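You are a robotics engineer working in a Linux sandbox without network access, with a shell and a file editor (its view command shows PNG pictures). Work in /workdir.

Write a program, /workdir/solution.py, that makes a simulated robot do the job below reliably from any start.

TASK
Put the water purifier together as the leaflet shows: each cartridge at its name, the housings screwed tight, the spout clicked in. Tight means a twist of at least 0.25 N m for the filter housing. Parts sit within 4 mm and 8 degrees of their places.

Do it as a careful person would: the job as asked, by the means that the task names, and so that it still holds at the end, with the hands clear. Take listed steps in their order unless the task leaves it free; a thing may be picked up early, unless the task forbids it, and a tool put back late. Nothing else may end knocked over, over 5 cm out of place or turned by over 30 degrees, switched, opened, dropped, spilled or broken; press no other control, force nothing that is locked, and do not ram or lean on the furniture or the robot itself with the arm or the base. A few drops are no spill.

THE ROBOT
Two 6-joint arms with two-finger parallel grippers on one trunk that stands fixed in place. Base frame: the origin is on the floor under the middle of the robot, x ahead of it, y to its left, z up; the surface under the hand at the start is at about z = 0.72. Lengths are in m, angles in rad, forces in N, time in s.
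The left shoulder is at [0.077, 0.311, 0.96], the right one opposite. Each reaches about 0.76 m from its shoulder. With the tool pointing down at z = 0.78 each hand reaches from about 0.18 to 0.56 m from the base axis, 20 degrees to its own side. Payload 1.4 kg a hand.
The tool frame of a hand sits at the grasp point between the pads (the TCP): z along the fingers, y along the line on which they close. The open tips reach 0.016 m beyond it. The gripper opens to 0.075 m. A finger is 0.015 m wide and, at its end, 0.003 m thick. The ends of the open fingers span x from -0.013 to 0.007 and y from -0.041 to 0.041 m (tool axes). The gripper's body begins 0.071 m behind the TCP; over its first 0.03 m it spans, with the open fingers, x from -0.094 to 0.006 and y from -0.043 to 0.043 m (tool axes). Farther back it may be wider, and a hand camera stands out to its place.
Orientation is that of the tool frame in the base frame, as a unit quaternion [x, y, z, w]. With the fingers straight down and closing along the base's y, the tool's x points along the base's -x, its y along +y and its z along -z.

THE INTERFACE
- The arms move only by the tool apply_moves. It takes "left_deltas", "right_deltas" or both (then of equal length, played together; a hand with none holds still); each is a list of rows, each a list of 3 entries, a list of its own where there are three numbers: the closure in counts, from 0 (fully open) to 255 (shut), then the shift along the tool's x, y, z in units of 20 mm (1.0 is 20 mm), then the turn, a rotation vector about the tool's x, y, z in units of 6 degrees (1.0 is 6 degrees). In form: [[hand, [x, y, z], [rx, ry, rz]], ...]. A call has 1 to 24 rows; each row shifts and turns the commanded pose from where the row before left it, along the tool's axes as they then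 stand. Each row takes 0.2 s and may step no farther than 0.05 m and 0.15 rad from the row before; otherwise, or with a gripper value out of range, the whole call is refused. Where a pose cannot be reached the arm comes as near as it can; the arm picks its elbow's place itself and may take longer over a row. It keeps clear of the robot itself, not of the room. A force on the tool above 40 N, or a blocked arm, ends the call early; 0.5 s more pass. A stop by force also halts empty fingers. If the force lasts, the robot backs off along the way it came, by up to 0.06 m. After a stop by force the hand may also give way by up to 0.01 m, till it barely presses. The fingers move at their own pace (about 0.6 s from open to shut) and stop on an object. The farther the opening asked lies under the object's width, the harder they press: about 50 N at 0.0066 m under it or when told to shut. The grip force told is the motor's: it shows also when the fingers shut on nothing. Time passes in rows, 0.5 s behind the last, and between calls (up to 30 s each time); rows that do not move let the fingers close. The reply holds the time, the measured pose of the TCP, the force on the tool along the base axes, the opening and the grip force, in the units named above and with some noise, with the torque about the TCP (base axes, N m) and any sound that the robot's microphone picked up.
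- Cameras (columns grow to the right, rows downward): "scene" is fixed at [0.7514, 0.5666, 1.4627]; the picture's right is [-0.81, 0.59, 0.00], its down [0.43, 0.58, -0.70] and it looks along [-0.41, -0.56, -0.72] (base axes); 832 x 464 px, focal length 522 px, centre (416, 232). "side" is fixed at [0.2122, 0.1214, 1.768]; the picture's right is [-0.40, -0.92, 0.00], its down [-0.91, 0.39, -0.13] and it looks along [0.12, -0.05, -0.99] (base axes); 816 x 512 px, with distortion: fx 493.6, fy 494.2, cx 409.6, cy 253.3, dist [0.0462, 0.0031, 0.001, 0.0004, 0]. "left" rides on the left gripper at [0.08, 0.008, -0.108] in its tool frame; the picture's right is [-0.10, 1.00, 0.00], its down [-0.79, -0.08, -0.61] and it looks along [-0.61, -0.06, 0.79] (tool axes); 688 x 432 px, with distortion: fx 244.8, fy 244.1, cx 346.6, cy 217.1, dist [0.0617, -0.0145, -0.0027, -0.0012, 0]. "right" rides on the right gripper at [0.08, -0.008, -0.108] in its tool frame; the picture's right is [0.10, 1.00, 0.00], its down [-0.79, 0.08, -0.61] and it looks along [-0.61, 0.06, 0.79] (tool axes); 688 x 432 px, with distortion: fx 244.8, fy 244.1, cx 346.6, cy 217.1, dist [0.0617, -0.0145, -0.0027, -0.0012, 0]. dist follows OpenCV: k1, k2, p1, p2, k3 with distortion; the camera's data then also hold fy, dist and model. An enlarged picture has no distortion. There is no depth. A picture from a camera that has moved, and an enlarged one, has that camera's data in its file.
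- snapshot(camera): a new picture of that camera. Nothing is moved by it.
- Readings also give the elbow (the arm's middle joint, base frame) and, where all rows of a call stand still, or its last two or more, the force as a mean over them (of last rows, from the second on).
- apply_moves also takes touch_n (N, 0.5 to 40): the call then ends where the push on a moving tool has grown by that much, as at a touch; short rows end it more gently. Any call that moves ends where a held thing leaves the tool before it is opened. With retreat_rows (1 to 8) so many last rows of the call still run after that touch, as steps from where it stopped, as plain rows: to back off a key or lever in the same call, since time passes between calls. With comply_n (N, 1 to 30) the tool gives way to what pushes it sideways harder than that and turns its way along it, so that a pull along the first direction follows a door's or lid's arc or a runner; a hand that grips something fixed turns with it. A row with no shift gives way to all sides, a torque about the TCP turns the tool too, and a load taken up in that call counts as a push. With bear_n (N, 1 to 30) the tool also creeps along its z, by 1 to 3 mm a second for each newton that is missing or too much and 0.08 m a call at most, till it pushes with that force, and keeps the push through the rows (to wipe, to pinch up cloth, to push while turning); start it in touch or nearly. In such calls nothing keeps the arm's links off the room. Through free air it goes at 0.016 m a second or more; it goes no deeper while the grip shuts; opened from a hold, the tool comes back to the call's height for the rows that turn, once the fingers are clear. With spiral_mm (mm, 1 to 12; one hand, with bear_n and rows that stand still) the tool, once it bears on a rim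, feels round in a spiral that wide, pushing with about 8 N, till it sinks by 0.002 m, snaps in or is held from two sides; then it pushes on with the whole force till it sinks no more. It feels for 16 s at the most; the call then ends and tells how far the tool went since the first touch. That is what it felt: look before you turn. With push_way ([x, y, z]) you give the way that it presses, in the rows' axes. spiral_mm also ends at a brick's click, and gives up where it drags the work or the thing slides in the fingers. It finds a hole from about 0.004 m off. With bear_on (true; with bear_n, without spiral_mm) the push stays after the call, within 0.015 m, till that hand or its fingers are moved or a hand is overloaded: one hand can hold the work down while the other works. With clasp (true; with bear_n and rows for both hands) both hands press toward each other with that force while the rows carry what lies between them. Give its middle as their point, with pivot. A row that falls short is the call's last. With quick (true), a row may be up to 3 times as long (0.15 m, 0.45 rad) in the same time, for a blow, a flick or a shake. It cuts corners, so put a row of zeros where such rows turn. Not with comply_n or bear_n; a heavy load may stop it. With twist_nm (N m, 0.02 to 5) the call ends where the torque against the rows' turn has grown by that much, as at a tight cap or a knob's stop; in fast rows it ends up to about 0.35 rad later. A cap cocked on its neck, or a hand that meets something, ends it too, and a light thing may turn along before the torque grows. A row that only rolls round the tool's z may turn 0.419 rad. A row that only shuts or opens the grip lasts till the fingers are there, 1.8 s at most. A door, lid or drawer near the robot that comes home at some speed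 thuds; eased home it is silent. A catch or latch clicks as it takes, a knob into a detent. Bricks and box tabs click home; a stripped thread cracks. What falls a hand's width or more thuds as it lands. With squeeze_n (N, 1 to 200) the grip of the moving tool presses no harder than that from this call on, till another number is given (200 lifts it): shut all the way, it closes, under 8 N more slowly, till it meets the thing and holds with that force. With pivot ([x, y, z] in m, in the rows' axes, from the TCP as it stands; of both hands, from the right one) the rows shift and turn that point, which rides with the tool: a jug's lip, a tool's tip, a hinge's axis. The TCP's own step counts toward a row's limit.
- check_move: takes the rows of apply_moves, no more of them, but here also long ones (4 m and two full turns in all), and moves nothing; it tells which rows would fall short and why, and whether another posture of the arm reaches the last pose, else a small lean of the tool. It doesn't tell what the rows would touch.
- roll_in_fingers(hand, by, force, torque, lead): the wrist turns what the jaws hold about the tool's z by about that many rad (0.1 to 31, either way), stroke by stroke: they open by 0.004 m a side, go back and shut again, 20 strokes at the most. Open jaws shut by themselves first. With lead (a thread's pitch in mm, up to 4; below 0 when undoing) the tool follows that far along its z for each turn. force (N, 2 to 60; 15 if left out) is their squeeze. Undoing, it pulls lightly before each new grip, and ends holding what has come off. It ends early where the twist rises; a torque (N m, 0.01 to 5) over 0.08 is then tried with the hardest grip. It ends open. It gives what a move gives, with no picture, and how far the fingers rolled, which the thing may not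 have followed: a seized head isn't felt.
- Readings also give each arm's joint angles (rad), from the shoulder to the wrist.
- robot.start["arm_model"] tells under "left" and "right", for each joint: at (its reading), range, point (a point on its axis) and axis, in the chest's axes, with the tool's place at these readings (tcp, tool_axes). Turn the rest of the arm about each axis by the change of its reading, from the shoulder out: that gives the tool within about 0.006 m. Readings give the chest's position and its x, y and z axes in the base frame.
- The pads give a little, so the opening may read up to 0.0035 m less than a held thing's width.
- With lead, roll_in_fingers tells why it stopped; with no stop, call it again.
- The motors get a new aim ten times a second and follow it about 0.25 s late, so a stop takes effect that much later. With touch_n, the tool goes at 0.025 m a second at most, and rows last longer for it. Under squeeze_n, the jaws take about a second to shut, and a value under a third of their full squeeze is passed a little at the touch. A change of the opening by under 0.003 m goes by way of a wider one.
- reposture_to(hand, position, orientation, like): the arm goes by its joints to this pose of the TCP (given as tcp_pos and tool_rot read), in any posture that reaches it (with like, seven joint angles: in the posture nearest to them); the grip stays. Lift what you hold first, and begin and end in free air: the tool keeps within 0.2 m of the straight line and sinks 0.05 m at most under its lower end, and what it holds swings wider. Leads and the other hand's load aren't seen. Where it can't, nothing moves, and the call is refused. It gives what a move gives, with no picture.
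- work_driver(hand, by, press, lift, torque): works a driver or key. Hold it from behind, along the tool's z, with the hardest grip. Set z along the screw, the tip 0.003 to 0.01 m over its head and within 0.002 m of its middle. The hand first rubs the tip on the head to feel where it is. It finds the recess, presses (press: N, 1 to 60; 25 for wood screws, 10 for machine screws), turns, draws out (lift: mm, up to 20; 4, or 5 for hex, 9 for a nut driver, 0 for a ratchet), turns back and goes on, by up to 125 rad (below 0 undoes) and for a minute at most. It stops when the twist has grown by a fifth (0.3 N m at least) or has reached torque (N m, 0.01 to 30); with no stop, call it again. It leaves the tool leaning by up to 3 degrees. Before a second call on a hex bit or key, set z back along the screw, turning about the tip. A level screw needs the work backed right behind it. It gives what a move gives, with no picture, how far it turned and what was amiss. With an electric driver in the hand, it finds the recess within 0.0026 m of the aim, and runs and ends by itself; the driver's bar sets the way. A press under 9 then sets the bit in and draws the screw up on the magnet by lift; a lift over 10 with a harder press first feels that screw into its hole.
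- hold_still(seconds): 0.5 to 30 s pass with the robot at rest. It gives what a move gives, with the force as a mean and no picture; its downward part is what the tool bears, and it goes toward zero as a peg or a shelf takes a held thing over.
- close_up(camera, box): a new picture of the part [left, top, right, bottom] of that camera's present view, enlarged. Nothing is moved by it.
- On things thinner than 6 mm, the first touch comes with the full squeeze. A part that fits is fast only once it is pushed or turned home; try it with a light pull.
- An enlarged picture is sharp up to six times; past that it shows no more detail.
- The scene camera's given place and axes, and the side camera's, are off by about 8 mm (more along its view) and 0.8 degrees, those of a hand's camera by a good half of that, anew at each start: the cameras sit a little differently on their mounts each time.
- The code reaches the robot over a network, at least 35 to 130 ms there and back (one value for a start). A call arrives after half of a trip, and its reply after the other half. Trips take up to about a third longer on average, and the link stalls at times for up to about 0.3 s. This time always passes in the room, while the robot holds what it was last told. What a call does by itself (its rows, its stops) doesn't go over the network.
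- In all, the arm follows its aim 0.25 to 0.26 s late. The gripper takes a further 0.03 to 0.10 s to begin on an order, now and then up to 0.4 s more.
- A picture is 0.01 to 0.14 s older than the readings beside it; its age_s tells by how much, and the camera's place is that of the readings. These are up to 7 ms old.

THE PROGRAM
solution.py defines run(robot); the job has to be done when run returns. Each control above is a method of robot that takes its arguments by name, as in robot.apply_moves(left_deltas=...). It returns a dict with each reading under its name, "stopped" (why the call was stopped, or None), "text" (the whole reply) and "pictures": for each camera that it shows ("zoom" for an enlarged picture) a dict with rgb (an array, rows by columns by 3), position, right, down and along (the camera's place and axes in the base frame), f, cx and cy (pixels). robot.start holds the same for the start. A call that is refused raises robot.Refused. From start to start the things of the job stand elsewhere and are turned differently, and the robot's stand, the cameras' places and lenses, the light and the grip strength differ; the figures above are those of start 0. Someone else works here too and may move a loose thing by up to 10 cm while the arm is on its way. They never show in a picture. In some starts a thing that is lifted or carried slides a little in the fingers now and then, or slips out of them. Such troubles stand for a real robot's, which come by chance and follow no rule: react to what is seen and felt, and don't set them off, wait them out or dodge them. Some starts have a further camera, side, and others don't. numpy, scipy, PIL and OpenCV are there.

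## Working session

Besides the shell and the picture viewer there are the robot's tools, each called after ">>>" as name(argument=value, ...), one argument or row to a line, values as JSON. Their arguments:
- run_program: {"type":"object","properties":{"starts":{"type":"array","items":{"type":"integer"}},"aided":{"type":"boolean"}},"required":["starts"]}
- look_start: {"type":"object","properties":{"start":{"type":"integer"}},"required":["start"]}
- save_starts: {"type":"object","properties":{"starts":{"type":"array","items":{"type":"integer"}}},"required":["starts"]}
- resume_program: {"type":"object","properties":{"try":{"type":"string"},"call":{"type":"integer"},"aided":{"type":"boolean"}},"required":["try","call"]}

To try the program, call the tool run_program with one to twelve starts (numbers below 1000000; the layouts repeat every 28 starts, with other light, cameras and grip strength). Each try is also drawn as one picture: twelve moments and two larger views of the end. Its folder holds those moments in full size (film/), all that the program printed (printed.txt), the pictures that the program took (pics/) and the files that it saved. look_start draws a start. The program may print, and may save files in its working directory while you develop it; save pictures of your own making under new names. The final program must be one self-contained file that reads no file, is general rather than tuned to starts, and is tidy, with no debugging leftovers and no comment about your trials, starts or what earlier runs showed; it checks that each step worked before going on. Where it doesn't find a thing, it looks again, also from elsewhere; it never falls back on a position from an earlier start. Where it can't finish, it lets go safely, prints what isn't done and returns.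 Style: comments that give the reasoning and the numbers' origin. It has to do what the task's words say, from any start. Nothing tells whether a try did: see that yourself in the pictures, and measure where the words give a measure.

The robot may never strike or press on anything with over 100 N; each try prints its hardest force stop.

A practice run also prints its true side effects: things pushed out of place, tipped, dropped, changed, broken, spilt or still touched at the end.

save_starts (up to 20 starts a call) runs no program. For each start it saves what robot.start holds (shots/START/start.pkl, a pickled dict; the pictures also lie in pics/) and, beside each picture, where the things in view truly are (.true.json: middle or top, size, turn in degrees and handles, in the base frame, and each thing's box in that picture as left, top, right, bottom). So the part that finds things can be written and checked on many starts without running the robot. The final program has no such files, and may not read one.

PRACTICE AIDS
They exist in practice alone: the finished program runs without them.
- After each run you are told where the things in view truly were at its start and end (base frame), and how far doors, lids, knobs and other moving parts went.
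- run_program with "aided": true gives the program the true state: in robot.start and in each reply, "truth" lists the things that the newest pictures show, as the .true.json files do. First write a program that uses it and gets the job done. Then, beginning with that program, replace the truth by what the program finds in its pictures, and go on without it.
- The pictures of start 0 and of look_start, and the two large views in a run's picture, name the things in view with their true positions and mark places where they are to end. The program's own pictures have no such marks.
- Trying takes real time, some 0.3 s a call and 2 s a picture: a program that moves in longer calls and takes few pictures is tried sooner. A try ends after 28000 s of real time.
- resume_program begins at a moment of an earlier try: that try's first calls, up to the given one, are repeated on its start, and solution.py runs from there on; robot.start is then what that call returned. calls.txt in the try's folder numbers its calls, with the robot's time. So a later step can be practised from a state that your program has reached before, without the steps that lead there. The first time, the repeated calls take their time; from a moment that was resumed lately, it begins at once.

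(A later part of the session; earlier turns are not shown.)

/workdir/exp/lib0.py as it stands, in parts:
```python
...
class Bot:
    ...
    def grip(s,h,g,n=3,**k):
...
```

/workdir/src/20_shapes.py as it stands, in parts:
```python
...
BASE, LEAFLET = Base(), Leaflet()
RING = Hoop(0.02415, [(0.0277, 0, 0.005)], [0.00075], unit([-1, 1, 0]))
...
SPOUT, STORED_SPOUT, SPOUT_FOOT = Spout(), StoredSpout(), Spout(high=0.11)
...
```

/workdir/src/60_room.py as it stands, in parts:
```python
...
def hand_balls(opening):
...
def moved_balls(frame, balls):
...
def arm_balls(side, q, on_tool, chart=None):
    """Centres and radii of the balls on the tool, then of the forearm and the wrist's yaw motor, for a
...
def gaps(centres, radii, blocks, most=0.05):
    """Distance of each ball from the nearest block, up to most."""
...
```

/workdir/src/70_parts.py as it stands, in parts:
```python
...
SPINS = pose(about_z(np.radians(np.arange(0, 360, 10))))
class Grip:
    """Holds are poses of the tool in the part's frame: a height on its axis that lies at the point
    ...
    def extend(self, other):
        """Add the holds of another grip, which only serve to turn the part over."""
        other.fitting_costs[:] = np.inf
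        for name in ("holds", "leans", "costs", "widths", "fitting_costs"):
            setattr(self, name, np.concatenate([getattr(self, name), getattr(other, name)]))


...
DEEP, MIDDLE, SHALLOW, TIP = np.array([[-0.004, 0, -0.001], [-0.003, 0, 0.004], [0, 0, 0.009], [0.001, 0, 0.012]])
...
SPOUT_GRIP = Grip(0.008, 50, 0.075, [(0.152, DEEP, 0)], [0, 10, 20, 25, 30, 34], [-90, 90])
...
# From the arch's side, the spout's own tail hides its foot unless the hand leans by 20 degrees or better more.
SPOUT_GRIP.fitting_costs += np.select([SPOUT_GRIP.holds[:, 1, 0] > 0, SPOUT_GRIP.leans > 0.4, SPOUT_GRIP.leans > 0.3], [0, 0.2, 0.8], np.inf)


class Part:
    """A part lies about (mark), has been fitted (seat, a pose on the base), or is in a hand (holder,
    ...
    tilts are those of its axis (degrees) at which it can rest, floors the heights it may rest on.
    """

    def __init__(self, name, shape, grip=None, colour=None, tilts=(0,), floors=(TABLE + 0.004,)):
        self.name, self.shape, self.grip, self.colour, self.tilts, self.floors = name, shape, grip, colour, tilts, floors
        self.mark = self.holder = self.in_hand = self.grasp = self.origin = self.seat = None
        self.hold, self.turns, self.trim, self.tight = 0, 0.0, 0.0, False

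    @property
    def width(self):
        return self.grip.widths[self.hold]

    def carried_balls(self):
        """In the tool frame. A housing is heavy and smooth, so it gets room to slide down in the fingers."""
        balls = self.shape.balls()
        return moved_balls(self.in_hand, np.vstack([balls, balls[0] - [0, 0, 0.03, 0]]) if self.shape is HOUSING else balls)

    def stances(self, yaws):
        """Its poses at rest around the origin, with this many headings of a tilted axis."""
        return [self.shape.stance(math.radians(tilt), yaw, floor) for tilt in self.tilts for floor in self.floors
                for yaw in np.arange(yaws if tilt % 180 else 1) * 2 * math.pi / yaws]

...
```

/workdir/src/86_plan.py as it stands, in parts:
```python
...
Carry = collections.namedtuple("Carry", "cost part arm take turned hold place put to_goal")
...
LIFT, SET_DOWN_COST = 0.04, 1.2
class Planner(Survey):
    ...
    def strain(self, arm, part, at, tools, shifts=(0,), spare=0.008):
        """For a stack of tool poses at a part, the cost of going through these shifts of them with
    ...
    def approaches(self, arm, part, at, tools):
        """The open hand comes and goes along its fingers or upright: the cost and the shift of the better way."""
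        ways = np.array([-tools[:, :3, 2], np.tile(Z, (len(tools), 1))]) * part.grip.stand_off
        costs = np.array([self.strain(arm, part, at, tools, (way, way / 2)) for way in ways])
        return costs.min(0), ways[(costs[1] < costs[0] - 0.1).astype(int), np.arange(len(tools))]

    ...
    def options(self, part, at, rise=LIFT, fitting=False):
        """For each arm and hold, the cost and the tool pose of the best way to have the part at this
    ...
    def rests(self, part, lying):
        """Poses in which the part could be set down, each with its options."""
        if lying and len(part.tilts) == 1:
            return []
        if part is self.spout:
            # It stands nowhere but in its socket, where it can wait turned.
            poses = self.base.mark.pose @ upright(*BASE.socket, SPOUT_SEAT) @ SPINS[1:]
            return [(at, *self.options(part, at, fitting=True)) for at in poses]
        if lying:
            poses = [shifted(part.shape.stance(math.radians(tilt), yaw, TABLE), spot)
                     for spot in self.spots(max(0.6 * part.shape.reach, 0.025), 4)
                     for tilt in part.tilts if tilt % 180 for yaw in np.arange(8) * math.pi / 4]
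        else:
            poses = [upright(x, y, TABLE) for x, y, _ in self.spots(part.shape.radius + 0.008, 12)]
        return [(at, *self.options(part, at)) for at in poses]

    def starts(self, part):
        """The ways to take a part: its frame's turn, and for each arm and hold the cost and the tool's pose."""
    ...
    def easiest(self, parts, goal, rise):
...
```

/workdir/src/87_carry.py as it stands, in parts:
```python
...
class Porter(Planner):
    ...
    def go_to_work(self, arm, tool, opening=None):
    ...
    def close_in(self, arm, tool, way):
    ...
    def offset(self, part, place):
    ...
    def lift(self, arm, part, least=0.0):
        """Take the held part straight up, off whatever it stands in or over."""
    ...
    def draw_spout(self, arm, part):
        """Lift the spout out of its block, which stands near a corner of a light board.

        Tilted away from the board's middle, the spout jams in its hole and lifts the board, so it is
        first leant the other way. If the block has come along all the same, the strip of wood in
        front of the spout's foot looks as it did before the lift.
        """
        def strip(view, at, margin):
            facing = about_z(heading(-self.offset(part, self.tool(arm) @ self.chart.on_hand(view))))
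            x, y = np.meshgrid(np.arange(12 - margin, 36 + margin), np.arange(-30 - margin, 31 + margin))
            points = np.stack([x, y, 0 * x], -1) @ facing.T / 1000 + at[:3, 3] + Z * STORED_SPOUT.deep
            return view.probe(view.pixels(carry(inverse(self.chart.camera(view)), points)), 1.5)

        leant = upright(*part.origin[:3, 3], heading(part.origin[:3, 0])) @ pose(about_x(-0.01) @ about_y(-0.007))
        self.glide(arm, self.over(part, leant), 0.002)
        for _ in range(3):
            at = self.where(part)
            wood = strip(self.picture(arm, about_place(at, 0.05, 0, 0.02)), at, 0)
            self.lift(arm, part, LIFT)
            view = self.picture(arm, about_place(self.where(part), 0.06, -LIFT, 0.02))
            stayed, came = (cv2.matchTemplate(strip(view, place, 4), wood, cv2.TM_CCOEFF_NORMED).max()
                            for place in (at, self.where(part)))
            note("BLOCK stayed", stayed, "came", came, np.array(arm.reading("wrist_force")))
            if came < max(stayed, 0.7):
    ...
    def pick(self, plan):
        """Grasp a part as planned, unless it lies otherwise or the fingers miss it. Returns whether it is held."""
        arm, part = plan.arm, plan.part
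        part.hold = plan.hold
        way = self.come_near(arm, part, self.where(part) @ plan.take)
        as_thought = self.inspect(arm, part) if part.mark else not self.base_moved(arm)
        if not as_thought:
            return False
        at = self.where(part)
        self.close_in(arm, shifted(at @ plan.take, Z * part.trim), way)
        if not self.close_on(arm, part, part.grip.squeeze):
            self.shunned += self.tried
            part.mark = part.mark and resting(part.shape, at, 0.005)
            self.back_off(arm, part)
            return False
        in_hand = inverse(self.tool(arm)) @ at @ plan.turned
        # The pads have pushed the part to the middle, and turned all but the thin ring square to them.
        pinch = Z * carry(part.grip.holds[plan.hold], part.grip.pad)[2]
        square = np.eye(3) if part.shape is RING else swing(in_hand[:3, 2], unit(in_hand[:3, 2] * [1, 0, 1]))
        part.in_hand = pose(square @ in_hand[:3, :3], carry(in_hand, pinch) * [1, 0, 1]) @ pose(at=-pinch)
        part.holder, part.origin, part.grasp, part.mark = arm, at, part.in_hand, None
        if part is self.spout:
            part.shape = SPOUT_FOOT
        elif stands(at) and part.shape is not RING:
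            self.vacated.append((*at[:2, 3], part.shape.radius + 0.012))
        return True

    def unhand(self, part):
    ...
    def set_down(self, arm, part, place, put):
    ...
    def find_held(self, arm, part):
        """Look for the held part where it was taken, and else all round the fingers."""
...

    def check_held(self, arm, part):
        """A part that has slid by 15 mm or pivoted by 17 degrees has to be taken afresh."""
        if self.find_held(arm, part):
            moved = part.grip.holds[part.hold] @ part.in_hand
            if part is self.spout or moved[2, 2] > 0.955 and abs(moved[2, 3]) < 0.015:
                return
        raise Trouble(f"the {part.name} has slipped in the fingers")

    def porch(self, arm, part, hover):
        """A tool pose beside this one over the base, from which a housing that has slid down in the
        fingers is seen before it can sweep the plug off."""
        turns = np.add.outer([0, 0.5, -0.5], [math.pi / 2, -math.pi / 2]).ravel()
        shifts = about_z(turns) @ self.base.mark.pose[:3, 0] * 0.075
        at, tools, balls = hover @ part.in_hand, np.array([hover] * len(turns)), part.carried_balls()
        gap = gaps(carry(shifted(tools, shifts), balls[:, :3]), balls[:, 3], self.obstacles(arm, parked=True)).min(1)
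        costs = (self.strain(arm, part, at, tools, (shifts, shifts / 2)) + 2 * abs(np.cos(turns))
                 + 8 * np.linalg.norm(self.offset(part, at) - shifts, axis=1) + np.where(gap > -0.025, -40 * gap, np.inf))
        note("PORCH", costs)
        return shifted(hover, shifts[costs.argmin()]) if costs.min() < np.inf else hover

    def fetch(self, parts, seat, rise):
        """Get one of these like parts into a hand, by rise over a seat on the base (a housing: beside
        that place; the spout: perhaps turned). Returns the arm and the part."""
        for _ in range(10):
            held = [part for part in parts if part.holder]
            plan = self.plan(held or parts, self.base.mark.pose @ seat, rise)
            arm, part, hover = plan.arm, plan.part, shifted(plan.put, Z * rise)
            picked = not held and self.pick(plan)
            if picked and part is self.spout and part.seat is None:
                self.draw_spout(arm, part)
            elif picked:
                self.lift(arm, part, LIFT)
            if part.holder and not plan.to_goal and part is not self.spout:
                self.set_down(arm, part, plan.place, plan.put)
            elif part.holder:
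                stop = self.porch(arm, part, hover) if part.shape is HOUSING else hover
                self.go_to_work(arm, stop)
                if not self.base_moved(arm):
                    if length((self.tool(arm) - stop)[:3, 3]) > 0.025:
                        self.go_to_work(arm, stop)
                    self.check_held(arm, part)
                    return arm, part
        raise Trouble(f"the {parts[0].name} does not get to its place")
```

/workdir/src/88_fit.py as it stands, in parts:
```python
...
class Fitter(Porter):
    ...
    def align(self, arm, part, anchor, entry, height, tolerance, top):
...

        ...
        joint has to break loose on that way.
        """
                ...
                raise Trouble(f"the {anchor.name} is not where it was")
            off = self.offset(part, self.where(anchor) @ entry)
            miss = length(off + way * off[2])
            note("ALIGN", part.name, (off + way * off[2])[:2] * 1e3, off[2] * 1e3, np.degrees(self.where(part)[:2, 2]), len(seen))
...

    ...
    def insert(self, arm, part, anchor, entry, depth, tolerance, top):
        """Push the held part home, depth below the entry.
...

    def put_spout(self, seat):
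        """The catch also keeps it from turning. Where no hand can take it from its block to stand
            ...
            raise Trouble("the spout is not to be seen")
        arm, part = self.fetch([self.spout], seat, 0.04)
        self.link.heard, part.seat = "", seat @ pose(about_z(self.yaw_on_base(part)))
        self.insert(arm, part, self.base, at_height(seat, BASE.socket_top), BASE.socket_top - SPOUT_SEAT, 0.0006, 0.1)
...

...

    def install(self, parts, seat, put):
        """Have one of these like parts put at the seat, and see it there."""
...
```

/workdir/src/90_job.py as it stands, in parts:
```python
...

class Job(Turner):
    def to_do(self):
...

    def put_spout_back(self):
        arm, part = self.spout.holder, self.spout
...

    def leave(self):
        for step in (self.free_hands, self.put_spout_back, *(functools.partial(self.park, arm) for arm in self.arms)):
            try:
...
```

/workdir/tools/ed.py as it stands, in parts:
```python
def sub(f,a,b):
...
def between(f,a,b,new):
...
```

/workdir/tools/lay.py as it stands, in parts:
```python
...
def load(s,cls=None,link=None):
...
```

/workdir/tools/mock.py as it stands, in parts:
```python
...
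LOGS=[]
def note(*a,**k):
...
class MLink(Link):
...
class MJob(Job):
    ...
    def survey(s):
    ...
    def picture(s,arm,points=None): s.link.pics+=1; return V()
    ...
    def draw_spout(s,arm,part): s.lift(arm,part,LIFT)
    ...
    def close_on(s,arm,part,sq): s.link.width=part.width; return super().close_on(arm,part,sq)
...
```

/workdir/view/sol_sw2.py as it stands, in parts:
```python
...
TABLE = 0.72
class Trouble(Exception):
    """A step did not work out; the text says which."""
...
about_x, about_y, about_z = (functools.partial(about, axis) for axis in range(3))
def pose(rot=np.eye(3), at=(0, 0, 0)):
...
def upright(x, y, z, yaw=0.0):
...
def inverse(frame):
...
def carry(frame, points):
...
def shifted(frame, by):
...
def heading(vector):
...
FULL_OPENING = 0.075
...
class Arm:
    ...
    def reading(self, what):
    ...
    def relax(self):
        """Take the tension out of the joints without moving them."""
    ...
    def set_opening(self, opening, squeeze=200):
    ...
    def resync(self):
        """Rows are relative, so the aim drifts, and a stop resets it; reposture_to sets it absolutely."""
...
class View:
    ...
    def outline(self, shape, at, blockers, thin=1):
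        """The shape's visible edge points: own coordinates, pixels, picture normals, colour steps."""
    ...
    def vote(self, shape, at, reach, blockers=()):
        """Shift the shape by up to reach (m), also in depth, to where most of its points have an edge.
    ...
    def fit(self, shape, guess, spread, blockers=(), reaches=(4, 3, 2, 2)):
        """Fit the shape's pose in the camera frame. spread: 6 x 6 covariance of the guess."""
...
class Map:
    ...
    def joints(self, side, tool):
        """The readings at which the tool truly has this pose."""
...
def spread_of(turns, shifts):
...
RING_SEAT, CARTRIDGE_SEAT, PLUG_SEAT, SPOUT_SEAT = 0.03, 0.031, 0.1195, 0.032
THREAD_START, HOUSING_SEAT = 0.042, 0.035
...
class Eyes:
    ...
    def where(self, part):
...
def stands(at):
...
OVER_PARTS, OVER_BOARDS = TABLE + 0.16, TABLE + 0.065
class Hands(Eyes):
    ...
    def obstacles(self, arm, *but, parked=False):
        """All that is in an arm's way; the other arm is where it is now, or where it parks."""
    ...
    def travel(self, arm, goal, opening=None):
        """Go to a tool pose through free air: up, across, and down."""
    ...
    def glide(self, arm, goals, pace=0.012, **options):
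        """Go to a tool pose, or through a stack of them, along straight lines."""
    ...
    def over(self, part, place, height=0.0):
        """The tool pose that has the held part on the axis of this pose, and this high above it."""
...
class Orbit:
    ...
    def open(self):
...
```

View /workdir/view/a.png

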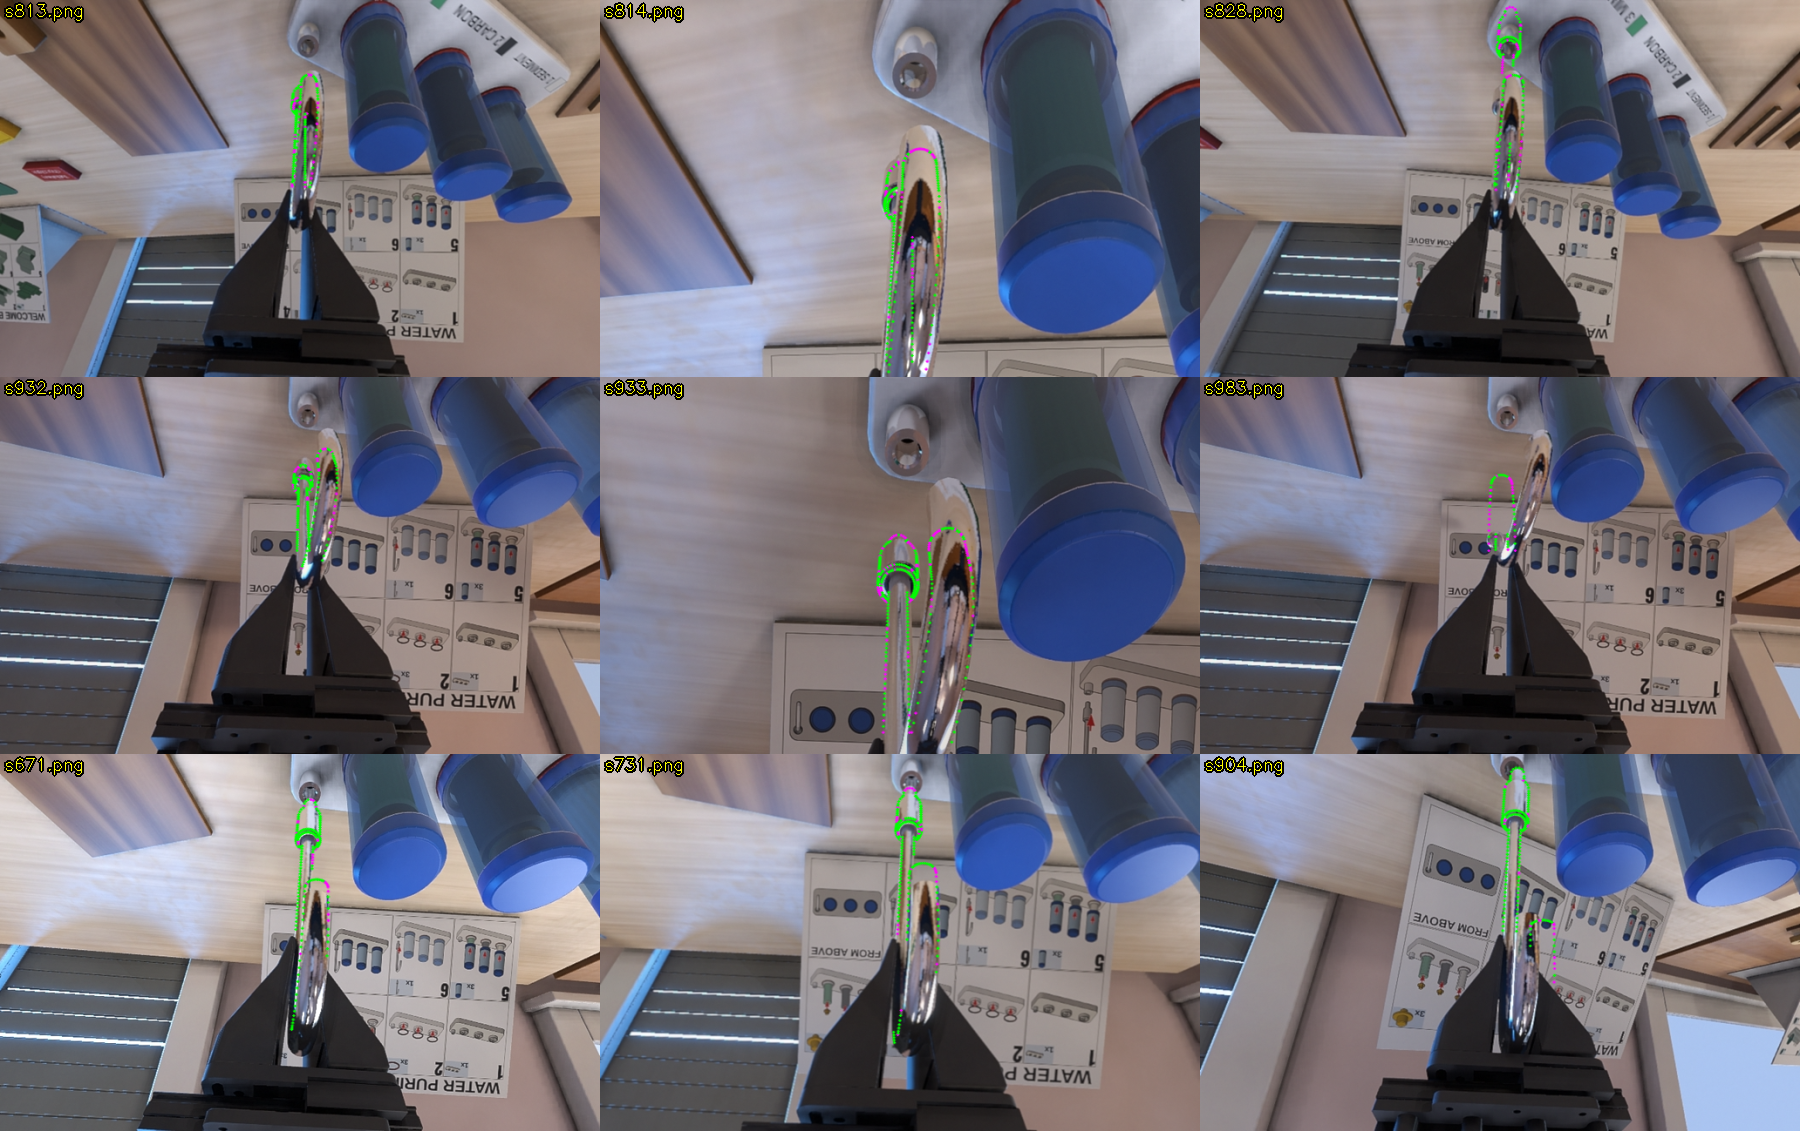

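```bash
cd /workdir; grep -c "held .* None" runs/035_start*/notes.txt; grep -h -A3 "held .* None" runs/035_start{16,17,19,22,23,25}/notes.txt | cut -c1-120 | head -30; cat tools/mock.py; sed -n '/^def hand_balls/,/^def find_way/p' src/60_room.py; grep -n "def hand_axes" -A8 src/*.py; cat exp/w1.py exp/full.py tools/mk.sh; cat exp/wedge.py | head -40
```

```text
runs/035_start14/notes.txt:0
runs/035_start15/notes.txt:0
runs/035_start16/notes.txt:0
runs/035_start17/notes.txt:0
runs/035_start18/notes.txt:0
runs/035_start19/notes.txt:0
runs/035_start20/notes.txt:0
runs/035_start21/notes.txt:0
runs/035_start22/notes.txt:0
runs/035_start23/notes.txt:0
runs/035_start24/notes.txt:8
runs/035_start25/notes.txt:0
exec(open('/workdir/tools/lay.py').read())
import traceback
VERB='-v' in sys.argv
_n=note
LOGS=[]
def note(*a,**k):
    t=' '.join(map(_fmt,a)); LOGS.append(t)
    if VERB: print(t)
class MLink(Link):
    def __init__(s):
        st=dict(pickle.load(open('/workdir/shots/0/start.pkl','rb'))); super().__init__(types.SimpleNamespace(start=st,log=[])); s.rows=0; s.calls=0; s.turned=0; s.pics=0; s.J=None; s.low=(1,'')
    def put(s,arm,q):
        s.readings[arm.name+'_joint angles']=np.insert(q,2,0); s.readings[arm.name+'_tcp_pos']=forward(arm.side,q)[0][:3,3]
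    def call(s,name,**k): s.calls+=1
    def play(s,aims,**o):
        n=max(map(len,aims.values())); s.rows+=n; s.calls+=1+(n-1)//24; s.readings['time_s']=s.rows*.2+s.calls*.7+s.pics*.5
        for arm,own in aims.items():
            q=q0=arm.q; arm.rows(own)
            for a in own:
                lag=(FRICTION_LAG+arm.load_lag(q))*(1.5 if o.get('quick') else 1); q=np.clip(q,a-lag,a+lag)
            arm.aim=own[-1]; s.put(arm,q)
            if arm.closure==255 and s.J.tightening: s.turned-=difference(forward(arm.side,q)[0],forward(arm.side,q0)[0])[2]
            s.readings[arm.name+'_torque']=[0,0,.6 if s.turned>19 and arm.closure==255 else .1]
            s.readings[arm.name+'_opening']=s.width-.001 if arm.closure==255 else .075*(1-arm.closure/255)
            s.heard+='snap'
class V:
    def forget(s): pass
class MJob(Job):
    tightening=False
    def survey(s):
        s.bare=s.bare0
        for a in s.arms: s.link.put(a,s.chart.joints(a.side,lookout(a.side,*PARKED))); a.aim=a.q
    def picture(s,arm,points=None): s.link.pics+=1; return V()
    def look(s,arm,points,things,widely=False): s.link.pics+=1; return things
    def observe_held(s,v,p): return True
    def find_base(s,v): return True
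    def see_heading(s,part): return s.yaw_on_base(part)
    def draw_spout(s,arm,part): s.lift(arm,part,LIFT)
    def inspect(s,arm,part): s.link.pics+=1; return True
    def close_on(s,arm,part,sq): s.link.width=part.width; return super().close_on(arm,part,sq)
    def find_at(s,part,seat,arm=None): s.link.pics+=1; part.mark=resting(part.shape,s.base.mark.pose@seat,.001)
    def tighten(s,seat): s.link.turned=0; s.tightening=True; super().tighten(seat); s.tightening=False
for s in [int(a) for a in sys.argv[1:] if a[0]!='-'] or LAYS:
    L=MLink(); J=load(s,MJob,L); L.J=J; J.bare0=J.bare; J.bare=None; t0=time.process_time(); LOGS.clear()
    try: J.work()
    except Exception: traceback.print_exc()
    print(s,'cpu %.0f time %.0f rows %d calls %d pics %d'%(time.process_time()-t0,L.readings['time_s'],L.rows,L.calls,L.pics),flush=True)
    if not VERB:
        for t in LOGS:
            if t.startswith(('PLAN spout','TROUBLE','PORCH')): print('   ',t)
        P=[t.split() for t in LOGS if t.startswith('PLAN')]; print('    plans',len(P),'max cost',sorted((float(next(w for w in p if w[0].isdigit())),p[1]) for p in P)[-3:],'brush',[p[-1] for p in P if p[-1]!='0'],'orbits',[t.split()[-1] for t in LOGS if t.startswith('ORBIT')])
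def hand_balls(opening):
    fingers = FINGER_BALLS.copy()
    fingers[:, 1] += opening / 2 - fingers[:, 3]
    return np.vstack([np.stack([fingers, fingers * [1, -1, 1, 1]], 1).reshape(-1, 4), BODY_BALLS])


def moved_balls(frame, balls):
    return np.column_stack([carry(frame, balls[:, :3]), balls[:, 3]])


def arm_balls(side, q, on_tool, chart=None):
    """Centres and radii of the balls on the tool, then of the forearm and the wrist's yaw motor, for a
    stack of joint readings: where the chart has them, or else where the motors say."""
    tool, origins, axes = forward(side, q + chart.errors[side][OFFSETS] if chart else q)
    elbow, cuff, wrist = origins[..., 2:3, :], origins[..., 3:4, :], origins[..., 4:5, :]
    links = np.concatenate([cuff + np.linspace(0, 0.8, 5)[:, None] * (elbow - cuff),
                            wrist + 0.063 * side * axes[..., 4:5, :]], -2)
    if chart:
        tool, links = chart.tool(side, q), carry(chart.mount(side), links)
    return np.concatenate([carry(tool, on_tool[:, :3]), links], -2), np.append(on_tool[:, 3], [0.04] * 6)


def gaps(centres, radii, blocks, most=0.05):
    """Distance of each ball from the nearest block, up to most."""
    points = centres.reshape(-1, 3)
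    least = np.full(len(points), most + np.max(radii))
    low, high = points.min(0) - least[0], points.max(0) + least[0]
    for frame, (half_x, half_y, bottom, top, radius) in blocks:
        middle = carry(frame, Z * (bottom + top) / 2)
        extent = np.abs(frame[:3, :3]) @ [half_x + radius, half_y + radius, (top - bottom) / 2]
        if (middle + extent > low).all() and (middle - extent < high).all():
            x, y, z = np.abs((points - middle) @ frame[:3, :3]).T
            out = np.hypot(np.maximum(x - half_x, 0), np.maximum(y - half_y, 0)) - radius
            over = z - (top - bottom) / 2
            apart = np.where((out > 0) & (over > 0), np.hypot(out, over), np.maximum(out, over))
            least = np.minimum(least, apart)
    return np.minimum(least.reshape(centres.shape[:-1]) - radii, most)


def find_way(clearance, start, goal, margin=0.022):
src/00_head.py:118:def hand_axes(yaw, tilt=0.0):
src/00_head.py-119-    """Fingers down, then tilted towards the heading yaw; the camera is on the side behind them."""
src/00_head.py-120-    return about_z(yaw) @ about_y(np.negative(tilt)) @ np.diag([-1.0, 1.0, -1.0])
src/00_head.py-121-
src/00_head.py-122-
class Cap(BaseException): pass
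def guarded(robot,body,wall=3600,troubles=6):
    import traceback
    robot=Rec(robot); J=Job(Link(robot)); P=Job.attempt; C=Link.call
    def persist(s,step,*a):
        try: return P(s,step,*a)
        finally: robot.save()
    def call(s,name,**k):
        if _tm.time()-robot.t0>wall or sum(' TROUBLE ' in t for t in _NOTES)>troubles: raise Cap()
        return C(s,name,**k)
    Job.attempt=persist; Link.call=call
    try: body(J)
    except Cap: note('CAP'); print('CAP')
    except Exception: note('CRASH',traceback.format_exc()); print(traceback.format_exc())
    finally: robot.save(); print('time',J.link.readings['time_s'],'calls',len(robot.log),_NOTES[-1],'cpu',round(_tm.process_time()))
def run(robot): guarded(robot,Job.work,4200,7)
def body(J):
    J.attempt(0,J.survey)
    for n in BASE.necks: J.fixtures+=HOUSING.blocks(J.base.mark.pose@upright(*n,HOUSING_SEAT))
    U=Job.lift; count=[0]; provoke=J.base.mark.pose[1,3]>0.03
    def lift(s,arm,part,least=0):
        count[0]+=1
        if count[0]<=provoke:
            note('PROVOKE')
            s.glide(arm,part.origin@pose(about_x(0.045)@about_y(0.02))@inverse(part.in_hand),0.002)
        U(s,arm,part,least)
    Job.lift=lift
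    for k in range(3):
        if not J.spout_is_in(): J.attempt(k,J.put_spout,upright(*BASE.socket,SPOUT_SEAT))
    J.leave(); print('in',J.spout_is_in())
    for t in _NOTES:
        if 'BLOCK' in t or 'PROVOKE' in t or 'PLAN' in t or 'YAW' in t: print(t)
def run(robot): guarded(robot,body,1500,4)
class Cap(BaseException): pass
def guarded(robot,body,wall=3600,troubles=6):
    import traceback
    robot=Rec(robot); J=Job(Link(robot)); P=Job.attempt; C=Link.call
    def persist(s,step,*a):
        try: return P(s,step,*a)
        finally: robot.save()
    def call(s,name,**k):
        if _tm.time()-robot.t0>wall or sum(' TROUBLE ' in t for t in _NOTES)>troubles: raise Cap()
        return C(s,name,**k)
    Job.attempt=persist; Link.call=call
    try: body(J)
    except Cap: note('CAP'); print('CAP')
    except Exception: note('CRASH',traceback.format_exc()); print(traceback.format_exc())
    finally: robot.save(); print('time',J.link.readings['time_s'],'calls',len(robot.log),_NOTES[-1],'cpu',round(_tm.process_time()))
def run(robot): guarded(robot,Job.work,4200,7)
#!/bin/sh
cd /workdir; cat src/*.py tools/harness.py exp/$1.py > solution.py; python3 -m py_compile solution.py
def body(J):
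    J.attempt(0,J.survey)
    for n in BASE.necks: J.fixtures+=HOUSING.blocks(J.base.mark.pose@upright(*n,HOUSING_SEAT))
    U=Job.lift; count=[0]; provoke=J.base.mark.pose[1,3]>0.03
    def lift(s,arm,part,least=0):
        count[0]+=1
        if count[0]<=provoke:
            note('PROVOKE')
            s.glide(arm,part.origin@pose(about_x(0.045)@about_y(0.02))@inverse(part.in_hand),0.002)
        U(s,arm,part,least)
    Job.lift=lift
    for k in range(3):
        if not J.spout_is_in(): J.attempt(k,J.put_spout,upright(*BASE.socket,SPOUT_SEAT))
    J.leave(); print('in',J.spout_is_in())
    for t in _NOTES:
        if 'BLOCK' in t or 'PROVOKE' in t or 'PLAN' in t or 'YAW' in t: print(t)
```

```bash
cd /workdir; export OMP_NUM_THREADS=1; grep -n "FINGER_BALLS =\|BODY_BALLS =\|WHOLE_HAND =" -A3 src/60_room.py; python3 - <<'E'
import sys,re; sys.path.insert(0,'tools')
from ed import *
s=open('src/88_fit.py').read()
a=s.index('    def put_spout(self, seat):'); b=s.index('    def install(self, parts, seat, put):')
moved=s[a:b]; open('src/88_fit.py','w').write(s[:a]+s[b:])
moved=moved.replace('''        arm, part = self.fetch([self.spout], seat, 0.04)
''','''        self.brush = 0
        if not self.easiest([self.spout], self.base.mark.pose @ seat, 0.04):
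            self.hand_over(self.spout, self.base.mark.pose @ seat)
        arm, part = self.fetch([self.spout], seat, 0.04)
''')
open('src/89z_spout.py','w').write('''

# ---------------------------------------------------------------- the spout

class Plumber(Turner):
    """Fits the spout, which cannot be set down on its way."""

    def trace_spout(self, arm, part):
        """Find the held spout however far it has slid; its weight swings the foot away from the arch.
        Chrome has false edges all over, so the fit wins that explains the longest outline."""
        hold = part.grip.holds[part.hold]
        pinch, moves = carry(hold, part.grip.pad), (np.arange(0, 0.04, 0.0075), np.arange(-0.21, 0.46, 0.03), (-0.1, 0, 0.1))
        guesses = np.array([inverse(hold) @ pose(about_x(angle), pinch) @ pose(about_z(twist), -pinch - Z * slide)
                            for slide, angle, twist in itertools.product(*moves)])
        view = self.picture(arm, carry(self.tool(arm), np.vstack([guesses[:, :3, 3], part.grip.pad])))
        on_hand = self.chart.on_hand(view)
        fits = [view.fit(SPOUT, view.vote(SPOUT, at, 0.003), spread_of(0.04, 0.003), (), (4, 2)) for at in inverse(on_hand) @ guesses]
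        fits = [fit for fit in fits if fit and fit.support > 0.55]
        if not fits:
            raise Trouble("the spout does not show in the hand")
        fits.sort(key=lambda fit: fit.count * (1.5 / fit.support - 2.5))
        # Of the five best, the one that agrees most with the others.
        feet = np.array([fit.pose[:3, 3] for fit in fits[:5]])
        part.in_hand = on_hand @ fits[np.linalg.norm(feet - feet[:, None], axis=2).sum(1).argmin()].pose
        note("TRACE", carry(on_hand, feet) * 1e3, [round(fit.support, 2) for fit in fits[:5]], (hold @ part.in_hand)[:3, 3] * 1e3,
             view=view, shape=SPOUT, at=inverse(on_hand) @ part.in_hand)

    def footing(self, arm, part, shifts):
        """A pose in which the held spout can stand on the bare table, with room for these shifts of the hand."""
        hold = part.grip.holds[part.hold]
        spots = self.spots(0.04, 12) + self.spots(0.025, 4)
        places = np.array([upright(x, y, TABLE) @ SPINS for x, y, _ in spots]).reshape(-1, 4, 4)
        # A spout that has slid hangs about 0.03 m lower and 0.3 rad askew.
        tools = [pose(about_x(-0.3) @ hold[:3, :3], hold[:3, 3] + Z * 0.05)] + [shifted(hold, by) for by in shifts]
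        costs = sum(self.strain(arm, part, self.where(part), places @ tool) for tool in tools)
        if not np.isfinite(costs).any():
            raise Trouble("there is no room to stand the spout on the table")
        return places[costs.argmin()]

    def stand_spout(self, arm, part, place):
        """Stand the spout's foot on the table, loosen the grip, and slide the hand back to its hold."""
        hold = part.grip.holds[part.hold]
        self.trace_spout(arm, part)
        self.glide(arm, self.over(part, place, 0.02), 0.008)
        self.glide(arm, self.over(part, place, -0.012), 0.003)
        arm.set_opening(0, 3)
        for force in range(2, 15, 2):
            self.glide(arm, place @ hold, 0.003, force=-force * Z)
            note("SLIDE", force, (self.tool(arm) - place @ hold)[:3, 3] * 1e3, np.array(arm.reading("wrist_force")), arm.opening, arm.reading("finger_force"))
            if (self.tool(arm) - place @ hold)[2, 3] < 0.003:
                break
        arm.relax()
        part.in_hand = part.grasp = inverse(hold)

    def reseat_spout(self, arm, part):
        """Get the spout back to where the pads took it. Over the bare table nothing else passes for its foot."""
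        hold, place = part.grip.holds[part.hold], self.footing(arm, part, (0, Z * 0.07))
        part.in_hand = part.grasp = inverse(hold)
        self.go_to_work(arm, shifted(place @ hold, Z * 0.07))
        for _ in range(3):
            if self.holds_well(arm, part):
                return
            try:
                self.stand_spout(arm, part, place)
            finally:
                arm.set_opening(0, part.grip.squeeze)
            self.glide(arm, shifted(place @ hold, Z * 0.07))

    def lay_spout_down(self):
        """With its foot on the table and a light grip, the spout tips over onto its back as the hand sinks."""
        arm, part = self.spout.holder, self.spout
        if arm:
            hold = part.grip.holds[part.hold]
            arc = (about_x(-np.linspace(0, 1.35, 6)) - np.eye(3)) @ carry(hold, part.grip.pad)
            place = self.footing(arm, part, [Z * 0.07, *arc])
            self.go_to_work(arm, shifted(place @ hold, Z * 0.07))
            self.stand_spout(arm, part, place)
            self.glide(arm, place @ shifted(hold, arc), 0.008)
            arm.set_opening(FULL_OPENING)
            part.holder = part.seat = None
            self.glide(arm, shifted(self.tool(arm), Z * 0.1))

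    def hand_gap(self, tools, opening):
        """The least distance between the arms, with their tools at or backed off from these poses."""
        sets = []
        for arm, tool in zip(self.arms, tools):
            q = self.chart.joints(arm.side, shifted(tool, np.outer([0, -0.5, -1], tool[:3, 2]) * SPOUT_GRIP.stand_off))
            centres, radii = arm_balls(arm.side, q, hand_balls(opening), self.chart)
            sets += [centres.reshape(-1, 3), np.tile(radii, 3)]
        return (np.linalg.norm(sets[0][:, None] - sets[2], axis=2) - sets[1][:, None] - sets[3]).min()

    def meeting(self, part, goal):
        """The easiest way for one hand to hold the spout up to the other: its carry and the other's hold."""
        _, taking, takes = self.starts(part)[0]
        onward = np.min([self.options(part, goal, fitting=True)[0]] + [costs + 3 for _, costs, _ in self.rests(part, False)], 0)
        taking, choices = np.where(abs(part.grip.leans) > 1, taking, np.inf), []
        for x, y, yaw in itertools.product((0.26, 0.34, 0.42), (-0.12, 0, 0.12), np.arange(12) * math.pi / 6):
            place = upright(x, y, OVER_BOARDS, yaw)
            balls = moved_balls(place, SPOUT.balls())
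            if gaps(balls[:, :3], balls[:, 3], self.obstacles(None, part, parked=True)).min() > 0.03:
                costs, tools = self.options(part, place)
                total = (taking + costs)[:, :, None] + (costs + onward)[::-1, None, :]
                choices += [(total[index], *index, place, tools) for index in zip(*np.nonzero(np.isfinite(total)))]
        for cost, giver, low, top, place, tools in sorted(choices, key=lambda choice: choice[0])[:2000]:
            if self.hand_gap([tools[k, low if k == giver else top] for k in range(2)], part.width + 0.022) > 0.015:
                note("MEETING", cost, giver, np.degrees(part.grip.leans[[low, top]]), place[:3, 3], tools[giver, low, :3, 2], tools[1 - giver, top, :3, 2])
                return Carry(cost, part, self.arms[giver], takes[giver, low], np.eye(4), low, place, tools[giver, low], False), top
        return None, None

    def hand_over(self, part, goal):
        """Where no arm reaches both the spout and its socket, one takes it by the shank for the other."""
        for _ in range(5):
            plan, top = self.meeting(part, goal)
            if plan is None:
                return
            if not part.holder and self.pick(plan):
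                self.draw_spout(plan.arm, part)
            if part.holder:
                break
        else:
            raise Trouble("the fingers do not get the spout")
        giver, taker = plan.arm, self.arms[plan.arm is self.arms[0]]
        self.go_to_work(giver, plan.put)
        tool = self.where(part) @ part.grip.holds[top]
        way = -tool[:3, 2] * part.grip.stand_off
        self.travel(taker, shifted(tool, way), part.width + 0.022)
        taker.resync()
        try:
            self.close_in(taker, tool, way)
            if self.close_on(taker, part, part.grip.squeeze):
                part.hold = top
                self.take_hold(taker, part, self.where(part))
        finally:
            # The hand that does not have the spout makes way.
            free = giver if part.holder is taker else taker
            free.set_opening(part.width + 0.022)
            self.glide(free, self.tool(free) @ pose(at=-Z * part.grip.stand_off), 0.01)

'''+moved.rstrip()+'\n')
sub('90_job.py','class Job(Turner):','class Job(Plumber):')
between('90_job.py','    def put_spout_back(self):','    def leave(self):','')
sub('90_job.py','self.put_spout_back,','self.lay_spout_down,')
sub('90_job.py','''                    self.set_down(arm, part, plan.place, plan.put)
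''','''                    self.set_down(arm, part, plan.place, plan.put)
                elif part.can_be_fitted:
                    self.reseat_spout(arm, part)
''')
sub('70_parts.py','''    def carried_balls(self):''','''    @property
    def can_be_fitted(self):
        """Whether its hold lets the camera see its foot."""
        return np.isfinite(self.grip.fitting_costs[self.hold])

    def carried_balls(self):''')
sub('70_parts.py','''[0, 0.2, 0.8], np.inf)
''','''[0, 0.2, 0.8], np.inf)
# Held from the side by the middle of the shank, it leaves room for the other hand.
SPOUT_GRIP.extend(Grip(0.008, 50, 0.075, [(0.1, DEEP, 0)], [-75, -60, 80], range(0, 360, 30)))
''')
sub('70_parts.py','which only serve to turn the part over.','which only serve to turn the part over or to pass it on.')
sub('86_plan.py','''        return costs.min(0), ways''','''        if part is self.spout:
            # Level fingers would meet its arch.
            costs[1, tools[:, 2, 2] > -0.7] = np.inf
        return costs.min(0), ways''')
sub('87_carry.py','''        in_hand = inverse(self.tool(arm)) @ at @ plan.turned
        # The pads have pushed the part to the middle, and turned all but the thin ring square to them.
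''','''        self.take_hold(arm, part, at @ plan.turned)
        if stands(at) and part.shape is not RING and part is not self.spout:
            self.vacated.append((*at[:2, 3], part.shape.radius + 0.012))
        return True

    def take_hold(self, arm, part, at):
        """The pads have pushed the part to the middle, and turned all but the thin ring square to them."""
        in_hand = inverse(self.tool(arm)) @ at
''')
sub('87_carry.py','''        elif stands(at) and part.shape is not RING:
            self.vacated.append((*at[:2, 3], part.shape.radius + 0.012))
        return True
''','')
between('87_carry.py','    def check_held(self, arm, part):','    def porch(','''    def holds_well(self, arm, part):
        """A part that has slid by 15 mm or pivoted by 17 degrees (the long spout: 6) has to be taken afresh."""
        seen = self.find_held(arm, part)
        moved = part.grip.holds[part.hold] @ part.in_hand
        return seen and moved[2, 2] > (0.9945 if part is self.spout else 0.955) and abs(moved[2, 3]) < 0.015

    def check_held(self, arm, part):
        if not self.holds_well(arm, part):
            raise Trouble(f"the {part.name} has slipped in the fingers")

''')
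sub('87_carry.py','''        self.glide(arm, self.over(part, leant), 0.002)
        for _ in range(3):''','''        if part.seat is None:
            self.glide(arm, self.over(part, leant), 0.002)
        if part.seat is not None or not part.can_be_fitted:
            return self.lift(arm, part, LIFT)
        for _ in range(3):''')
sub('87_carry.py','''Lift the spout out of its block, which stands''','''Lift the spout out of its socket, or of its block, which stands''')
sub('87_carry.py','if picked and part is self.spout and part.seat is None:','if picked and part is self.spout:')
sub('88_fit.py','''            off = self.offset(part, self.where(anchor) @ entry)
            miss''','''            if part not in seen:
                self.check_held(arm, part)
            off = self.offset(part, self.where(anchor) @ entry)
            miss''')
E
cat tools/ed.py; grep -n "origin" src/*.py | grep -v origins; ls src; grep -n "def leave" -B3 -A3 src/90_job.py;  grep -n "def porch" -B3 -A2 src/87_carry.py; time python3 tools/mock.py 20 -v | grep -A40 "click the spout"
```

```text
5:FINGER_BALLS = np.array([[0.002, 0.003, 0.0115, 0.0042], [-0.002, 0.004, 0.004, 0.008], [-0.005, 0.007, -0.008, 0.011],
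6-                         [-0.006, 0.014, -0.026, 0.012], [-0.025, 0.012, -0.026, 0.012], [-0.008, 0.028, -0.05, 0.016],
7-                         [-0.035, 0.028, -0.05, 0.016], [-0.066, 0.03, -0.064, 0.022]])
8:BODY_BALLS = np.array([[x, y * way, z, radius] for way in (-1, 1) for x, y, z, radius in (
9-    (-0.018, 0.022, -0.09, 0.026), (-0.07, 0.022, -0.09, 0.026), (-0.044, 0.032, -0.112, 0.034))]
10-    + [[-0.044, 0, -0.166, 0.038], [0.04, 0, -0.125, 0.022], [0.083, 0, -0.113, 0.024]])
11:WHOLE_HAND = np.array([[-0.02, 0, -0.03, 0.065], [-0.005, 0, -0.11, 0.1]])
12-
13-# The robot's own platform, column and shoulders, with the margin at which check_move objects.
14-TRUNK = [block(upright(0, 0, 0), 0.172, 0.42, 0.5, 0.88), block(upright(0, 0, 0), 0.095, 0.14, 0.5, 1.6)] + [
def sub(f,a,b):
    f='/workdir/src/'+f if not f.startswith(('/','tools','exp')) else f
    s=open(f).read(); assert s.count(a)==1,(f,a[:60],s.count(a)); open(f,'w').write(s.replace(a,b))
def between(f,a,b,new):
    "replace from the start of a up to (not including) b; b=None: to the end"
    f='/workdir/src/'+f if not f.startswith(('/','tools','exp')) else f
    s=open(f).read(); assert s.count(a)==1,(f,a,s.count(a)); i=s.index(a); j=len(s) if b is None else s.index(b,i+1); open(f,'w').write(s[:i]+new+s[j:])
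src/00_head.py:81:    """The frame turned about its own origin by step[:3] and shifted by step[3:]."""
src/20_shapes.py:107:        """Its pose at rest on a floor, with the axis tilted towards the heading yaw and the middle over the origin."""
src/20_shapes.py:270:        """Edges of a neck at the origin. Its chamfer and inner parts count only in a close view."""
src/20_shapes.py:318:    """An A3 sheet that leans back on a stand; origin in the middle of its lower edge, y to the back."""
src/70_parts.py:66:    hold): it came from origin, the pads took it in the pose grasp, and it was last seen at in_hand.
src/70_parts.py:73:        self.mark = self.holder = self.in_hand = self.grasp = self.origin = self.seat = None
src/70_parts.py:91:        """Its poses at rest around the origin, with this many headings of a tilted axis."""
src/87_carry.py:93:        leant = upright(*part.origin[:3, 3], heading(part.origin[:3, 0])) @ pose(about_x(-0.01) @ about_y(-0.007))
src/87_carry.py:140:        part.holder, part.origin, part.grasp, part.mark = arm, at, part.in_hand, None
00_head.py
10_arm.py
20_shapes.py
30_view.py
40_map.py
50_find.py
60_room.py
70_parts.py
80_eyes.py
82_hands.py
84_survey.py
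86_plan.py
87_carry.py
88_fit.py
89_turn.py
89z_spout.py
90_job.py
59-        self.tried, self.shunned = [], []
60-        return True
61-
62:    def leave(self):
63-        for step in (self.free_hands, self.lay_spout_down, *(functools.partial(self.park, arm) for arm in self.arms)):
64-            try:
65-                step()
198-        if not self.holds_well(arm, part):
199-            raise Trouble(f"the {part.name} has slipped in the fingers")
200-
201:    def porch(self, arm, part, hover):
202-        """A tool pose beside this one over the base, from which a housing that has slid down in the
203-        fingers is seen before it can sweep the plug off."""Traceback (most recent call last):
  File "/workdir/tools/mock.py", line 45, in <module>
    try: J.work()
         ~~~~~~^^
  File "/workdir/view/sol_mock.py", line 3126, in work
    mishaps = 0 if self.attempt(mishaps, *step) else mishaps + 1
                   ~~~~~~~~~~~~^^^^^^^^^^^^^^^^
  File "/workdir/view/sol_mock.py", line 3102, in attempt
    step(*arguments)
    ~~~~^^^^^^^^^^^^
  File "/workdir/view/sol_mock.py", line 2724, in install
    put(first or loose, seat)
    ~~~^^^^^^^^^^^^^^^^^^^^^^
  File "/workdir/view/sol_mock.py", line 2639, in put_ring
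    arm, part = self.fetch(rings, shifted(rim, Z * 0.002), 0.025)
                ~~~~~~~~~~^^^^^^^^^^^^^^^^^^^^^^^^^^^^^^^^^^^^^^^
  File "/workdir/view/sol_mock.py", line 2493, in fetch
    picked = not held and self.pick(plan)
                          ~~~~~~~~~^^^^^^
  File "/workdir/view/sol_mock.py", line 2402, in pick
    self.take_hold(arm, part, at @ plan.turned)
    ~~~~~~~~~~~~~~^^^^^^^^^^^^^^^^^^^^^^^^^^^^^
  File "/workdir/view/sol_mock.py", line 2410, in take_hold
    pinch = Z * carry(part.grip.holds[plan.hold], part.grip.pad)[2]
                                      ^^^^
NameError: name 'plan' is not defined. Did you mean: 'self.plan'?

real	0m0.409s
user	0m0.307s
sys	0m0.075s
```

```bash
cd /workdir; export OMP_NUM_THREADS=1; sed -i 's/pinch = Z \* carry(part.grip.holds\[plan.hold\]/pinch = Z * carry(part.grip.holds[part.hold]/' src/87_carry.py; time python3 tools/mock.py 20 -v | grep -A40 "click the spout"
```

```text
===== click the spout in, arch to the front 1059
MEETING 7.991 1 [-75.  34.] [0.26  0.    0.785] [-0.483  0.837 -0.259] [-0.28  -0.484 -0.829]
travel left 1 1 1 [0.3 0.4 1. ]
travel right 1 1 4 [ 0.462 -0.374  0.855]
settle [ 0.007 -0.003  0.   ] -> [ 0.007 -0.003  0.   ] [-0.005 -0.01   0.   ] 0
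gripped spout 0.007 0
travel right 1 1 1 [0.259 0.002 0.889]
travel left 1 1 1 [0.282 0.039 0.996]
settle [-0.021  0.024 -0.001] -> [-0.021  0.024 -0.001] [0.005 0.004 0.   ] 0
gripped spout 0.007 0
PLAN spout 6.207 left 34 True [0.53  0.211 0.752] 0 1 0
travel right 2 2 1 [ 0.3 -0.4  1. ]
travel left 1 1 1 [0.527 0.21  0.941]
settle [-0.073  0.046 -0.015] -> [-0.073  0.046 -0.015] [0.003 0.011 0.   ] 0
ALIGN spout [-0.068  0.045] 2.985 [ 0.011 -0.003] 2
PUSH spout 0.012 [ -0.1   0.  -12. ] [0.6 0.1 0. ]
PUSH spout 0.0189 [ -0.1   0.  -18.9] [0.6 0.1 0. ]
travel left 1 1 1 [0.3 0.4 1. ]
The purifier is put together.
20 cpu 15 time 1132 rows 3757 calls 465 pics 110
real	0m15.838s
user	0m15.611s
sys	0m0.072s
```

```bash
cd /workdir; export OMP_NUM_THREADS=1; cat tools/lay.py | head -30; cat > tools/m20.py <<'E'
import sys; sys.argv=sys.argv[:1]+['-x']
src=open('/workdir/tools/mock.py').read(); exec(src[:src.index('for s in [int(a)')])
L=MLink(); J=load(20,MJob,L); L.J=J; J.bare0=J.bare; J.survey()
for p in J.parts[:-1]: p.mark=None
for h,n in zip(J.housings,BASE.necks): h.seat=upright(*n,HOUSING_SEAT)
goal=J.base.mark.pose@upright(*BASE.socket,SPOUT_SEAT); print(J.base.mark.pose[:3,3],np.degrees(heading(goal[:3,0])))
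print(np.degrees(SPOUT_GRIP.leans[:12])); print(J.options(J.spout,goal,fitting=True)[0][:,:12])
print(J.starts(J.spout)[0][1][1,12:].reshape(3,12))
G=J.hand_gap; R=[]
def hg(t,o): g=G(t,o); R.append(g); return g
J.hand_gap=hg; J.meeting(J.spout,goal); print(LOGS[-1],len(R),np.array(R[:40])*1e3)
E
python3 tools/m20.py
```

```text
exec(open('/workdir/tools/off.py').read())
import time
def load(s,cls=None,link=None):
    "a job that has surveyed cached layout s; what the replay got wrong is taken from the truth"
    c=pickle.load(open(f'/workdir/view/lay_{s}.pkl','rb')); st=dict(pickle.load(open('/workdir/shots/0/start.pkl','rb')))
    J=(cls or Planner)(link or Link(types.SimpleNamespace(start=st,log=[]))); T=things(s%28)
    J.base.mark=resting(BASE,c['base'],.001); J.fixtures=c['fixtures']; J.bare=c['bare']; J.chart.errors=c['errors']
    b=[t for t in T if 'base' in t['name']][0]; G=c['base']@inverse(upright(*b['centre'][:2],TABLE,np.radians(b['yaw'])))
    used=[]
    for rnd in (0,1):
      for p,at in zip(J.parts,c['parts']):
        if p.mark: continue
        own=[t for t in T if p.name in t['name'] and 'board' not in t['name'] and t not in used]
        if rnd==0:
            if at is None or p is J.spout: continue
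            m=carry(inverse(G)@at,p.shape.middle); t=min(own,key=lambda t:length(m-t['centre']))
            if length(m-t['centre'])<.015 and abs(np.degrees(np.arccos(min(1,at[2,2])))-t['tilt'])<10: p.mark=resting(p.shape,at,.002); used.append(t)
        else:
            t=own[0]; used.append(t); yaw=np.radians(t['yaw']); cc=np.array(t['centre'])
            if p is J.spout: at=shifted(STORED_SPOUT.stance(0,yaw,0),(cc+about_z(yaw)@Y*.0235)*[1,1,0])
            elif t['tilt']<10: at=upright(cc[0],cc[1],t['foot_top_z'][0])
            else: at=shifted(p.shape.stance(np.radians(min(p.tilts,key=lambda a:abs(a-t['tilt']))),yaw,TABLE),cc*[1,1,0])
            p.mark=resting(p.shape,G@at,.002)
    return J
LAYS=[0,1,30,3,4,5,6,35,8,9,38,11,40,13]
[0.57 0.09 0.72] 95.72833169931751
[ 0.  0. 10. 10. 20. 20. 25. 25. 30. 30. 34. 34.]
[[ inf  inf  inf  inf 0.26  inf 0.7   inf 2.71  inf 6.21  inf]
 [ inf  inf  inf  inf  inf  inf  inf  inf  inf  inf  inf  inf]]
[[ inf  inf  inf  inf  inf  inf  inf  inf  inf  inf  inf 0.77]
 [ inf  inf  inf  inf  inf  inf  inf  inf  inf  inf  inf 0.53]
 [ inf  inf  inf  inf 0.6   inf  inf  inf  inf  inf  inf  inf]]
MEETING 7.991 1 [-75.  34.] [0.26  0.    0.785] [-0.483  0.837 -0.259] [-0.28  -0.484 -0.829] 49 [  4.13 -20.6    4.13   4.13   4.13 -22.15   9.1    3.39   4.13   3.39   3.39 -20.59   3.39  11.4    4.14 -20.59   3.4  -22.15 -21.41   2.77   2.78   2.77   2.77   2.78  14.42 -21.41  -2.25  -2.26
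  -2.26   0.65   0.65  -2.27   0.65   0.64 -24.57 -22.38  -5.07  -5.08  -5.08  -5.09]
```

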